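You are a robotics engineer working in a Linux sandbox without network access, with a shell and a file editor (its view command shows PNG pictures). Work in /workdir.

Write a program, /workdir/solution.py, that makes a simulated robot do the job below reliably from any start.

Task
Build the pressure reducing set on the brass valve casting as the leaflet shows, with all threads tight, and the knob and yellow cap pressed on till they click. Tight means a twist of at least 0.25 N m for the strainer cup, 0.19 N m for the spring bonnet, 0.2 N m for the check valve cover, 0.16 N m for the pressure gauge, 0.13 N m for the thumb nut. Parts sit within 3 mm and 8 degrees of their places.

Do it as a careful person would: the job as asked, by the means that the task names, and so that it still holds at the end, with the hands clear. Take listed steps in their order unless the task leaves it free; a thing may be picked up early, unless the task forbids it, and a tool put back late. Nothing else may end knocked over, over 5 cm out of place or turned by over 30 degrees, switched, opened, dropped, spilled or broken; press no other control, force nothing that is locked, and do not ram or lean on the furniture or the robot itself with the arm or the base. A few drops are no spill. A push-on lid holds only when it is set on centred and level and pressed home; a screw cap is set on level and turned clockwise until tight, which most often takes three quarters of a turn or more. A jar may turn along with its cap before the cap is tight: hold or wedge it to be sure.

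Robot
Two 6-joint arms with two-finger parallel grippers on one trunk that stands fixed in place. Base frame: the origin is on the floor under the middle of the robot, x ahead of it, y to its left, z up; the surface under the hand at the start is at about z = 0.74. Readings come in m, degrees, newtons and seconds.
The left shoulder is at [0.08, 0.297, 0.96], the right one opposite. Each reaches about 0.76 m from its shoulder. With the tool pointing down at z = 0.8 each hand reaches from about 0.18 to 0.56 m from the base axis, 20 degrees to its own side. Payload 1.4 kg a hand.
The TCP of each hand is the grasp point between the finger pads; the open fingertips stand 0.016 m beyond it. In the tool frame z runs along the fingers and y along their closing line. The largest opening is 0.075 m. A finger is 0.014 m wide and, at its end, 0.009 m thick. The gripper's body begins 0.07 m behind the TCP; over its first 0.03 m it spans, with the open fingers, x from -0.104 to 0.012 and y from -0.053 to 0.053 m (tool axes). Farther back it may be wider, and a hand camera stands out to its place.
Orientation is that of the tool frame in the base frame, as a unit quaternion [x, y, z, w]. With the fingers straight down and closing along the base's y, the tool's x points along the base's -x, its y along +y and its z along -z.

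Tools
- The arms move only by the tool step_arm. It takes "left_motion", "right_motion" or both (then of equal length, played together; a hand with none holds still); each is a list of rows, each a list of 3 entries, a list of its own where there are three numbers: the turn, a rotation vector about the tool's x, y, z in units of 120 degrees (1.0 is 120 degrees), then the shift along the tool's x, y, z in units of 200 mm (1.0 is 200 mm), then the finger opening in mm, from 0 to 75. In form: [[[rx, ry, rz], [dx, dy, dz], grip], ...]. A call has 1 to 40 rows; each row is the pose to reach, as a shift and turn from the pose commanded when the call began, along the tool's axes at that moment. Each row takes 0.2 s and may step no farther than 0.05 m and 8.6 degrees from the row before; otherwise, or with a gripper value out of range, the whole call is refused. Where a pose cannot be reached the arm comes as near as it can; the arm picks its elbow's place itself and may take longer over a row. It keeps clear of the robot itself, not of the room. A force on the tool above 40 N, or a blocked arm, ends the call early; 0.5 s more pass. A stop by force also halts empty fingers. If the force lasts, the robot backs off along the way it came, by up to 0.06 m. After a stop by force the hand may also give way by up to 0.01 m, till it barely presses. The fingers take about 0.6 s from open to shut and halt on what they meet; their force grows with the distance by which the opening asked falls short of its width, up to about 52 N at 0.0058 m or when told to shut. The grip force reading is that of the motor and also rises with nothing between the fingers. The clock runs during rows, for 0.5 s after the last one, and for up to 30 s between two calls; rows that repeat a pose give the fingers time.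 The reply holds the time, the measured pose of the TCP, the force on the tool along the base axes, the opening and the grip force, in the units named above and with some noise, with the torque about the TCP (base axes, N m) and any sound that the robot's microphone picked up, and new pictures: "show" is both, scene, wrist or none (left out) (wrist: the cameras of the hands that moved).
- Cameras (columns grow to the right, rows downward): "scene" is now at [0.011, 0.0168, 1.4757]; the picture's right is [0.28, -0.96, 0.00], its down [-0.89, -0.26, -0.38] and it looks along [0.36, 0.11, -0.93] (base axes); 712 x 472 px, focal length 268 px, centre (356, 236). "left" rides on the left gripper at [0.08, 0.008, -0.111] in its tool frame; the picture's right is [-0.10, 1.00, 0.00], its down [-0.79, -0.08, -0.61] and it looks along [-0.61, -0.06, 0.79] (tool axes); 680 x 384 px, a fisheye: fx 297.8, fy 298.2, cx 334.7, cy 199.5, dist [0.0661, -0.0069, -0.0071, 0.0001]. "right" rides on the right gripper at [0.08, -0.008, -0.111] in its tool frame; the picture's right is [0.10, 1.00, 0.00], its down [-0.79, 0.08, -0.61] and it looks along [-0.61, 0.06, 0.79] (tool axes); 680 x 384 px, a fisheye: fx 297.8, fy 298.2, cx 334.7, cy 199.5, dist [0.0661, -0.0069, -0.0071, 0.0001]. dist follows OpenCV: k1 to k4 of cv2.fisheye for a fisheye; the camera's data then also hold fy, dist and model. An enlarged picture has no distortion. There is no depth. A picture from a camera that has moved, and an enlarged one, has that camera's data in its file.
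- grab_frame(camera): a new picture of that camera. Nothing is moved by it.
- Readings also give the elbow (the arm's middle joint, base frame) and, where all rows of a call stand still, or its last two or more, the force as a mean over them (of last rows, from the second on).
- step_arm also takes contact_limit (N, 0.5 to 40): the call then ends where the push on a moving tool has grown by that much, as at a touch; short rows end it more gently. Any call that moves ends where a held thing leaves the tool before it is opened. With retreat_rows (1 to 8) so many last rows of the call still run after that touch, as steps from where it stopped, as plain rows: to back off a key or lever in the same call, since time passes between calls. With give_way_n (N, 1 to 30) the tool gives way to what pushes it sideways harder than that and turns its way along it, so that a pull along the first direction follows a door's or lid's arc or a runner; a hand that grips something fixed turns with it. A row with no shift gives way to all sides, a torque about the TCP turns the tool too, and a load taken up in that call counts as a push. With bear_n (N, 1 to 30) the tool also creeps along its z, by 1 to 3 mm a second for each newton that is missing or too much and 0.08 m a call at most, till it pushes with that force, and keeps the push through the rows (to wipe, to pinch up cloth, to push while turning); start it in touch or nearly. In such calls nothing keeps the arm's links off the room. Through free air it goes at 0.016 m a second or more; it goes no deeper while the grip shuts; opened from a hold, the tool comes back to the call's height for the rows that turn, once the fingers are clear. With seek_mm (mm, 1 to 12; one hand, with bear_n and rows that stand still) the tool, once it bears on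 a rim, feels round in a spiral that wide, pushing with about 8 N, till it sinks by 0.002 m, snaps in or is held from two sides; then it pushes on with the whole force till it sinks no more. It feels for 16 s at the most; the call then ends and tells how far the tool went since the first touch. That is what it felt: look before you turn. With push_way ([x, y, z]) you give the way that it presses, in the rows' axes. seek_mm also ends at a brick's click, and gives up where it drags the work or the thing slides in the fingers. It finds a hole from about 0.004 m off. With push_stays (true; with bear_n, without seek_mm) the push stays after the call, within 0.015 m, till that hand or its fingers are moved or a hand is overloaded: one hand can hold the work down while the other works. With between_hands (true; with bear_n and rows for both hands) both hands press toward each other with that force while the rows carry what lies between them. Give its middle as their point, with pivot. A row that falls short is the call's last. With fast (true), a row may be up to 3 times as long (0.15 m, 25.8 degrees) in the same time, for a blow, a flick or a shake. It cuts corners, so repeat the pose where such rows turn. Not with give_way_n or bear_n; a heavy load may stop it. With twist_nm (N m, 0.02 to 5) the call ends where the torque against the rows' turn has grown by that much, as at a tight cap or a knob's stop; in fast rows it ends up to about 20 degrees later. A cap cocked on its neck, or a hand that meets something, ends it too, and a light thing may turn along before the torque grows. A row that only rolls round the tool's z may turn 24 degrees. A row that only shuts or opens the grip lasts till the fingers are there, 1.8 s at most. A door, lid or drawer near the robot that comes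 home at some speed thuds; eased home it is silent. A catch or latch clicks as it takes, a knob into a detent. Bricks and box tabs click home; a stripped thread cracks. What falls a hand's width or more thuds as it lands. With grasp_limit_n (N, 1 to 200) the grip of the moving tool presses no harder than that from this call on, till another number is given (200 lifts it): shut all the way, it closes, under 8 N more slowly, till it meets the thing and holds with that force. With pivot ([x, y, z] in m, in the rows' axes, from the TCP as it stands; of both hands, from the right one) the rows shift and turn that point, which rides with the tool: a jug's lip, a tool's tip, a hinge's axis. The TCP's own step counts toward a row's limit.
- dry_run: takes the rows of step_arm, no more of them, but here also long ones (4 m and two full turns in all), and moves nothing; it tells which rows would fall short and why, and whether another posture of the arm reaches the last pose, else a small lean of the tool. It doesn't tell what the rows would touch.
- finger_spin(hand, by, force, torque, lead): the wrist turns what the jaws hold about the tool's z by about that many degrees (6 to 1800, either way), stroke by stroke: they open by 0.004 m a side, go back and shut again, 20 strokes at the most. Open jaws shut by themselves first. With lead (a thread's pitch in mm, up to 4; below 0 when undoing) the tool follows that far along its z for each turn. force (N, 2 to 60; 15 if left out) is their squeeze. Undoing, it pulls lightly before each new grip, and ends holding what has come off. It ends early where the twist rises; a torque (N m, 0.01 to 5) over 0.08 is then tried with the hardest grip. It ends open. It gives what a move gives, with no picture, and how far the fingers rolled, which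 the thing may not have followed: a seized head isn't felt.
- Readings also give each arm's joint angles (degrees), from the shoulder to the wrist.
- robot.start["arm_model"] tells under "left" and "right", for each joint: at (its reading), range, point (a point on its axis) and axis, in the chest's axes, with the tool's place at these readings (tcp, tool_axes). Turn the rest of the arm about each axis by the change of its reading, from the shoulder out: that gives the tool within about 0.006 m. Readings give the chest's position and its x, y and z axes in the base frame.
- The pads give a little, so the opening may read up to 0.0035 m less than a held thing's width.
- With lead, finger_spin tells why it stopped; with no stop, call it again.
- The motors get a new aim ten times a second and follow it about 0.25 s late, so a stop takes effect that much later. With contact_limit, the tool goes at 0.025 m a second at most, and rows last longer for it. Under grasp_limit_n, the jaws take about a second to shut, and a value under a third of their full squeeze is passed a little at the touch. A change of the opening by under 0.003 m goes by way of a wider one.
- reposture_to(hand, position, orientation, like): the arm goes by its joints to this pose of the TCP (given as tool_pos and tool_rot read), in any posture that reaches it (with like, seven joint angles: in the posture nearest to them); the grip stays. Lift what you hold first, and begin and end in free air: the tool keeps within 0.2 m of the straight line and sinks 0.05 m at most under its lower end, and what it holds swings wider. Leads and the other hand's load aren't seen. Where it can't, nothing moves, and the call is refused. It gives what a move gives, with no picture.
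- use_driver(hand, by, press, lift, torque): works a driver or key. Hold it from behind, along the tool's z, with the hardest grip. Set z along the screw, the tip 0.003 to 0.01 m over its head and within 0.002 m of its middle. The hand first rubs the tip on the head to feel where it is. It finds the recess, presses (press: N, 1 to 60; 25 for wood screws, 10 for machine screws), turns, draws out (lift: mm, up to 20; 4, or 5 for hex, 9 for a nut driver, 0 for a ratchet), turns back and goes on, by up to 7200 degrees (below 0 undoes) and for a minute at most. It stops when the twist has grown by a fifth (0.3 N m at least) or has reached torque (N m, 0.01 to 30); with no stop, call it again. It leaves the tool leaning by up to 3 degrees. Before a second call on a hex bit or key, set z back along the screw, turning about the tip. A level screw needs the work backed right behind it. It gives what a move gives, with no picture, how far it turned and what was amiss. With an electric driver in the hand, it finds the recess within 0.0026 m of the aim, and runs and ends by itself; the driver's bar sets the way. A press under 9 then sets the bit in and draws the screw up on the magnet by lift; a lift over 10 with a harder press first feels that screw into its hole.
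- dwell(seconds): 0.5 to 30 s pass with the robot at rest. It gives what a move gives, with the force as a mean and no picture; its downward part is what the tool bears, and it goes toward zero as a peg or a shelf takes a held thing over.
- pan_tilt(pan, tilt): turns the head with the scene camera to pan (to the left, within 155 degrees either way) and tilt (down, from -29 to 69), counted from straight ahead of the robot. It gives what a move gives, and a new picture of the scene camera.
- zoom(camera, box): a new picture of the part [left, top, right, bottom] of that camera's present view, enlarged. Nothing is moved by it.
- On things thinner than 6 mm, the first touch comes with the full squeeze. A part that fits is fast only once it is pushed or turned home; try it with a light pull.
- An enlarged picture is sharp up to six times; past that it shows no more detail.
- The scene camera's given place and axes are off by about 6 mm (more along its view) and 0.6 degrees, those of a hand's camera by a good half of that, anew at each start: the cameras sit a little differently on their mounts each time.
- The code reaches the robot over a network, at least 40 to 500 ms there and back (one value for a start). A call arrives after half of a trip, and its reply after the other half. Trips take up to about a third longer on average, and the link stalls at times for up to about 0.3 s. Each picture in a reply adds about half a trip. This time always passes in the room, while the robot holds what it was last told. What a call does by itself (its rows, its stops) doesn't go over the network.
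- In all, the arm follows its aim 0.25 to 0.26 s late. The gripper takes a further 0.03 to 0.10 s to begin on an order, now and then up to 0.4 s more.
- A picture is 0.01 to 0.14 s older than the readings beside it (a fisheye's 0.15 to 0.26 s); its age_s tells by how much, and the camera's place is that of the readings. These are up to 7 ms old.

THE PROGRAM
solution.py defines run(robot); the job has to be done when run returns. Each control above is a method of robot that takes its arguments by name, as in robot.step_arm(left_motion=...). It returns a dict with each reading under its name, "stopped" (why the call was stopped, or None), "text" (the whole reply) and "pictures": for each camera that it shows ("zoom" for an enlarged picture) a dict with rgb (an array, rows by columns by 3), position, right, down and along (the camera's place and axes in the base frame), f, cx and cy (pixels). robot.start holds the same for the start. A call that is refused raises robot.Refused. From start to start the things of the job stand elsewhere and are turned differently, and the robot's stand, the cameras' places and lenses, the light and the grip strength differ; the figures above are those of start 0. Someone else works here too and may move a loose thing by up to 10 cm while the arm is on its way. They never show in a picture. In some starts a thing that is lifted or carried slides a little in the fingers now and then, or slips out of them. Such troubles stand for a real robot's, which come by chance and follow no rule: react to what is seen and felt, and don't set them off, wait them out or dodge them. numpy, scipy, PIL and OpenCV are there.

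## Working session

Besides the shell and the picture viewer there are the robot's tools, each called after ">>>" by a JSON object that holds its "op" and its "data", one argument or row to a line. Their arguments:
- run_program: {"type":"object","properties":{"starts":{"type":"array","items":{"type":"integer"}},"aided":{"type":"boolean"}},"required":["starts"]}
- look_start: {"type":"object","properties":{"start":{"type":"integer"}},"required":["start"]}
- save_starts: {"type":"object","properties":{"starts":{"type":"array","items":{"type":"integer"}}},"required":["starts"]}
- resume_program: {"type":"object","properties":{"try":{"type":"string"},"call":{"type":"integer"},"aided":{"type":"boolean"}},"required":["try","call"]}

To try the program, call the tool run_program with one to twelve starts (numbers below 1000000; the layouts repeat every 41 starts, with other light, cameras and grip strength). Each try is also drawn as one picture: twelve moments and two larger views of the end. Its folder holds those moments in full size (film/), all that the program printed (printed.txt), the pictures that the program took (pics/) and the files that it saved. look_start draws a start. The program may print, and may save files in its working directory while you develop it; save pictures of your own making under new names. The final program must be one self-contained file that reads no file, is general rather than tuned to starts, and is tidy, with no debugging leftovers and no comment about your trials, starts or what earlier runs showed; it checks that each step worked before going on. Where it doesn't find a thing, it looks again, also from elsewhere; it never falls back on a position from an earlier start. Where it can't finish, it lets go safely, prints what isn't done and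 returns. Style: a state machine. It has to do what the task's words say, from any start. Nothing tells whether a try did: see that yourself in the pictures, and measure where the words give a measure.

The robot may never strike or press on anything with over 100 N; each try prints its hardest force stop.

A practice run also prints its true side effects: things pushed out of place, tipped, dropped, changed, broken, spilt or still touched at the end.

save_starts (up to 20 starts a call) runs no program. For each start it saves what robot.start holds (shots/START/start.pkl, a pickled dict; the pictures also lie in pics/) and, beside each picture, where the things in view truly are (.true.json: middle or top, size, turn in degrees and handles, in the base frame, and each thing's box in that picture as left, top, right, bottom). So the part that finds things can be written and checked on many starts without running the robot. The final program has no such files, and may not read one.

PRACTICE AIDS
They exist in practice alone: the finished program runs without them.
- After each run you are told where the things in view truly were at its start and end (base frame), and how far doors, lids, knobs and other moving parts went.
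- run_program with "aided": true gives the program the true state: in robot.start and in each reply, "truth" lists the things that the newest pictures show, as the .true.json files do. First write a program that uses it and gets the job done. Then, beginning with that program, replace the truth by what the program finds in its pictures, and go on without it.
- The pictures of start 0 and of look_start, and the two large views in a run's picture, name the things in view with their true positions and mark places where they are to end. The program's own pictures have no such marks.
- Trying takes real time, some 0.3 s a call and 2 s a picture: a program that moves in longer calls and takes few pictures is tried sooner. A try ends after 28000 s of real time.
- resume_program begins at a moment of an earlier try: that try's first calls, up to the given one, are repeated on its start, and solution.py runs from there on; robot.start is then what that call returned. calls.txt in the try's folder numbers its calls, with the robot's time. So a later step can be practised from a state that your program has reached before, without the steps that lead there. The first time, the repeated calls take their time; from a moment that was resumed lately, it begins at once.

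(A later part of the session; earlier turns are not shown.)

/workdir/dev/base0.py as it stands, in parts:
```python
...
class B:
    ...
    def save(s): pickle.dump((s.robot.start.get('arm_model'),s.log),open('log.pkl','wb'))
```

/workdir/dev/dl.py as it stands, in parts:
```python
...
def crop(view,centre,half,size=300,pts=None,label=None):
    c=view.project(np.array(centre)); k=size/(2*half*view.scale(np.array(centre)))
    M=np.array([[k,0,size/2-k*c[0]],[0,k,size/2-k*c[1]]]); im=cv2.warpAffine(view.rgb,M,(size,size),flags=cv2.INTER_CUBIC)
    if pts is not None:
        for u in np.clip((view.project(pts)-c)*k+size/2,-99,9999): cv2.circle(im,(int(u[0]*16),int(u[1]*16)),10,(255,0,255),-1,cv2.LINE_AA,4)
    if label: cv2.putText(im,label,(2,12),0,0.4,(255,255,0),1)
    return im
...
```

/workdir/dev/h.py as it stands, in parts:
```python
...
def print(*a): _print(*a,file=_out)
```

```bash
cd /workdir && cmp solution.py runs/038_start72/solution.py && echo same && ls runs/038_start72 runs/038_start72/film | tr '\n' ' '; python3 - <<'E'
import numpy as np
port=dict(mesh=-57,seal=-57,lever=None,cup=-57,bonnet=3,knob=3,cover=57,cap=88,gauge=122,nut=-113)
D={
72:dict(c=(395,-180,81),mesh=(386,-238,807),cup=(386,-238,816),bonnet=(395,-179,830),knob=(395,-179,864),cover=(403,-126,806),cap=(408,-94,793),gauge=(413,-60,800),nut=(377,-294,803),ly=78),
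73:dict(c=(450,-241,-80),mesh=(439,-184,807),cup=(440,-184,816),bonnet=(450,-243,830),knob=(450,-243,864),cover=(459,-296,806),cap=(464,-328,793),gauge=(470,-361,800),nut=(431,-128,803),ly=-82),
74:dict(c=(306,-293,-98),mesh=(313,-235,807),cup=(314,-235,816),bonnet=(305,-294,830),knob=(305,-294,864),cover=(298,-348,806),cap=(294,-379,793),gauge=(289,-413,800),nut=(321,-179,803),ly=-100),
75:dict(c=(476,-334,76),mesh=(462,-391,807),cup=(462,-391,816),bonnet=(476,-333,830),knob=(476,-333,864),cover=(490,-281,806),cap=(497,-250,793),gauge=(506,-217,800),nut=(448,-446,803),ly=74),
76:dict(c=(426,-339,108),mesh=(444,-395,807),cup=(445,-395,816),bonnet=(426,-338,830),knob=(426,-338,864),cover=(409,-287,806),cap=(399,-256,793),gauge=(388,-224,800),nut=(462,-448,803),ly=106),
77:dict(c=(380,-137,-88),mesh=(378,-79,807),cup=(378,-78,816),bonnet=(380,-138,830),knob=(380,-138,864),cover=(382,-192,806),cap=(384,-224,793),gauge=(385,-258,800),nut=(376,-23,803),ly=-91),
78:dict(c=(373,-318,72),mesh=(354,-374,807),cup=(354,-374,816),bonnet=(373,-317,830),knob=(373,-317,864),cover=(390,-266,806),cap=(401,-235,793),gauge=(411,-203,800),nut=(337,-427,803),ly=69),
79:dict(c=(462,-304,-99),mesh=(470,-246,807),cup=(470,-246,816),bonnet=(461,-305,830),knob=(461,-305,864),cover=(453,-359,806),cap=(449,-390,793),gauge=(444,-424,800),nut=(479,-191,803),ly=-101),
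80:dict(c=(505,-266,105),mesh=(520,-322,807),cup=(520,-323,816),bonnet=(504,-265,830),knob=(504,-265,864),cover=(490,-213,806),cap=(482,-182,793),gauge=(473,-149,800),nut=(535,-377,803),ly=104),
81:dict(c=(340,-331,-104),mesh=(354,-274,807),cup=(354,-274,816),bonnet=(339,-332,830),knob=(339,-332,864),cover=(326,-385,806),cap=(318,-416,793),gauge=(310,-449,800),nut=(367,-220,803),ly=-107)}
print()
for s,d in D.items():
    x,y,a=d['c']; u=np.array([np.cos(np.radians(a)),np.sin(np.radians(a))])
    e=[np.hypot(*(np.array(d[k][:2])-(x,y)-u*(port[k]-1.5))) for k in d if k in port]
    print(s,'worst off axis mm %.1f'%max(e),'lever turn',d['ly']-a)
E
rm -f tmp/m.png; python3 -c "
from PIL import Image
im=Image.open('runs/038_start80/film.png'); print(im.size)"
```

```text
same
runs/038_start72: calls.txt film film.png pics printed.txt solution.py  runs/038_start72/film: 00_0s.png 01_88s.png 02_143s.png 03_282s.png 04_562s.png 05_858s.png 06_1060s.png 07_1449s.png 08_1955s.png 09_2449s.png 10_2629s.png 11_2950s.png 
72 worst off axis mm 1.3 lever turn -3
73 worst off axis mm 2.1 lever turn -2
74 worst off axis mm 1.1 lever turn -2
75 worst off axis mm 1.0 lever turn -2
76 worst off axis mm 1.0 lever turn -2
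77 worst off axis mm 1.1 lever turn -3
78 worst off axis mm 1.5 lever turn -3
79 worst off axis mm 1.3 lever turn -2
80 worst off axis mm 1.0 lever turn -1
81 worst off axis mm 1.5 lever turn -3
(1280, 1000)
```

View /workdir/runs/038_start80/film.png

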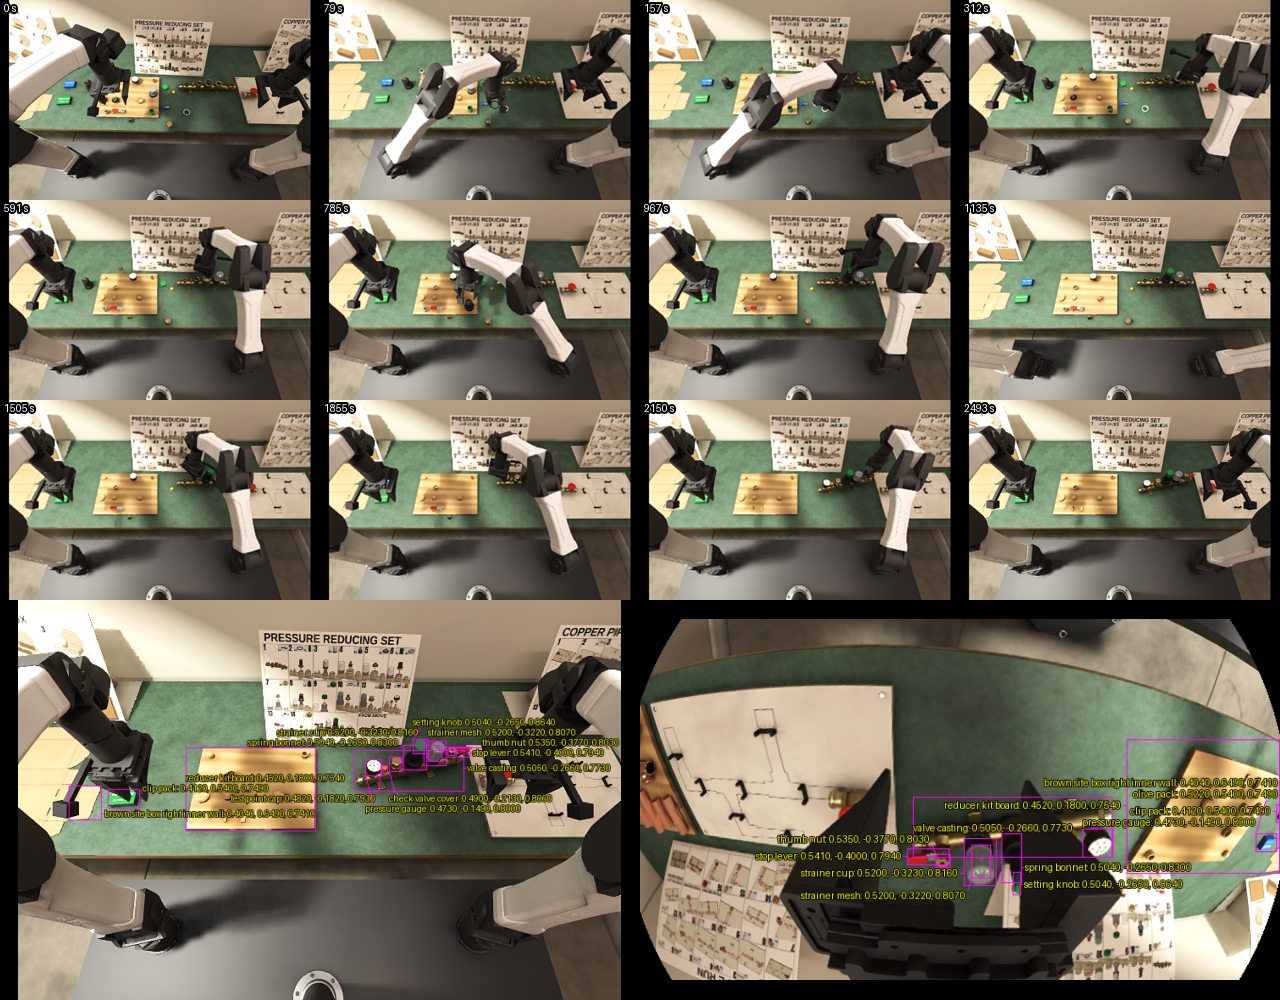

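```bash
cd /workdir && rm -f tmp/m.png && python3 -c "
from PIL import Image, ImageDraw
import glob
W=Image.new('RGB',(1600,5*330))
for i,s in enumerate(range(72,82)):
    f=sorted(glob.glob(f'runs/038_start{s}/film/*.png'))[-1]
    im=Image.open(f).convert('RGB'); w,h=im.size
    im=im.crop((int(w*.14),int(h*.26),int(w*.88),int(h*.72))).resize((800,330),Image.LANCZOS)
    ImageDraw.Draw(im).text((4,4),str(s),fill=(255,255,0)); W.paste(im,((i%2)*800,(i//2)*330))
W.save('tmp/m.png'); print(w,h)
"
```

```text
640 400
```

View /workdir/tmp/m.png

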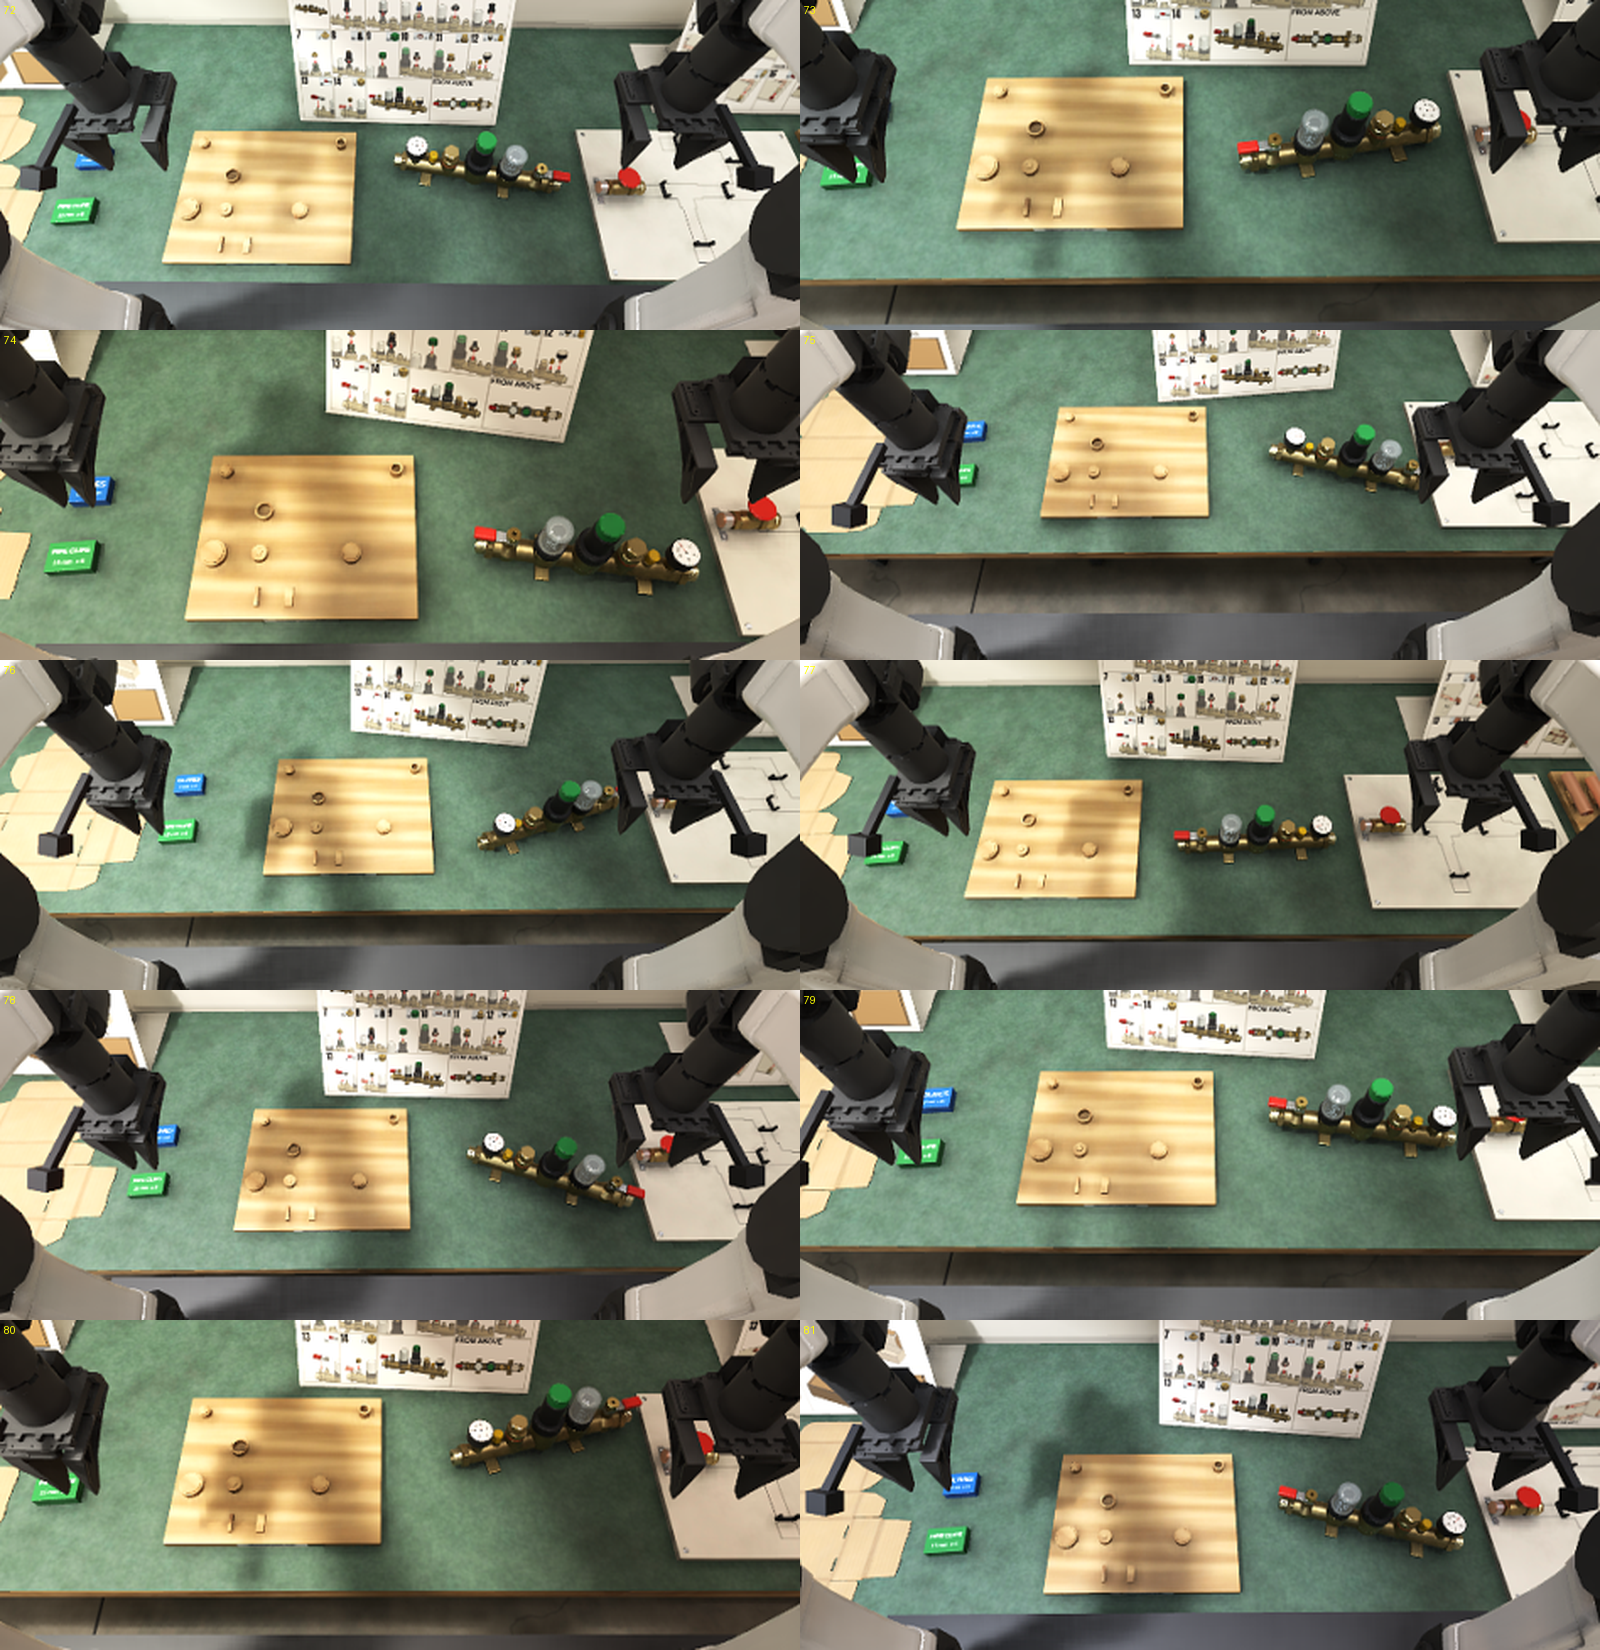

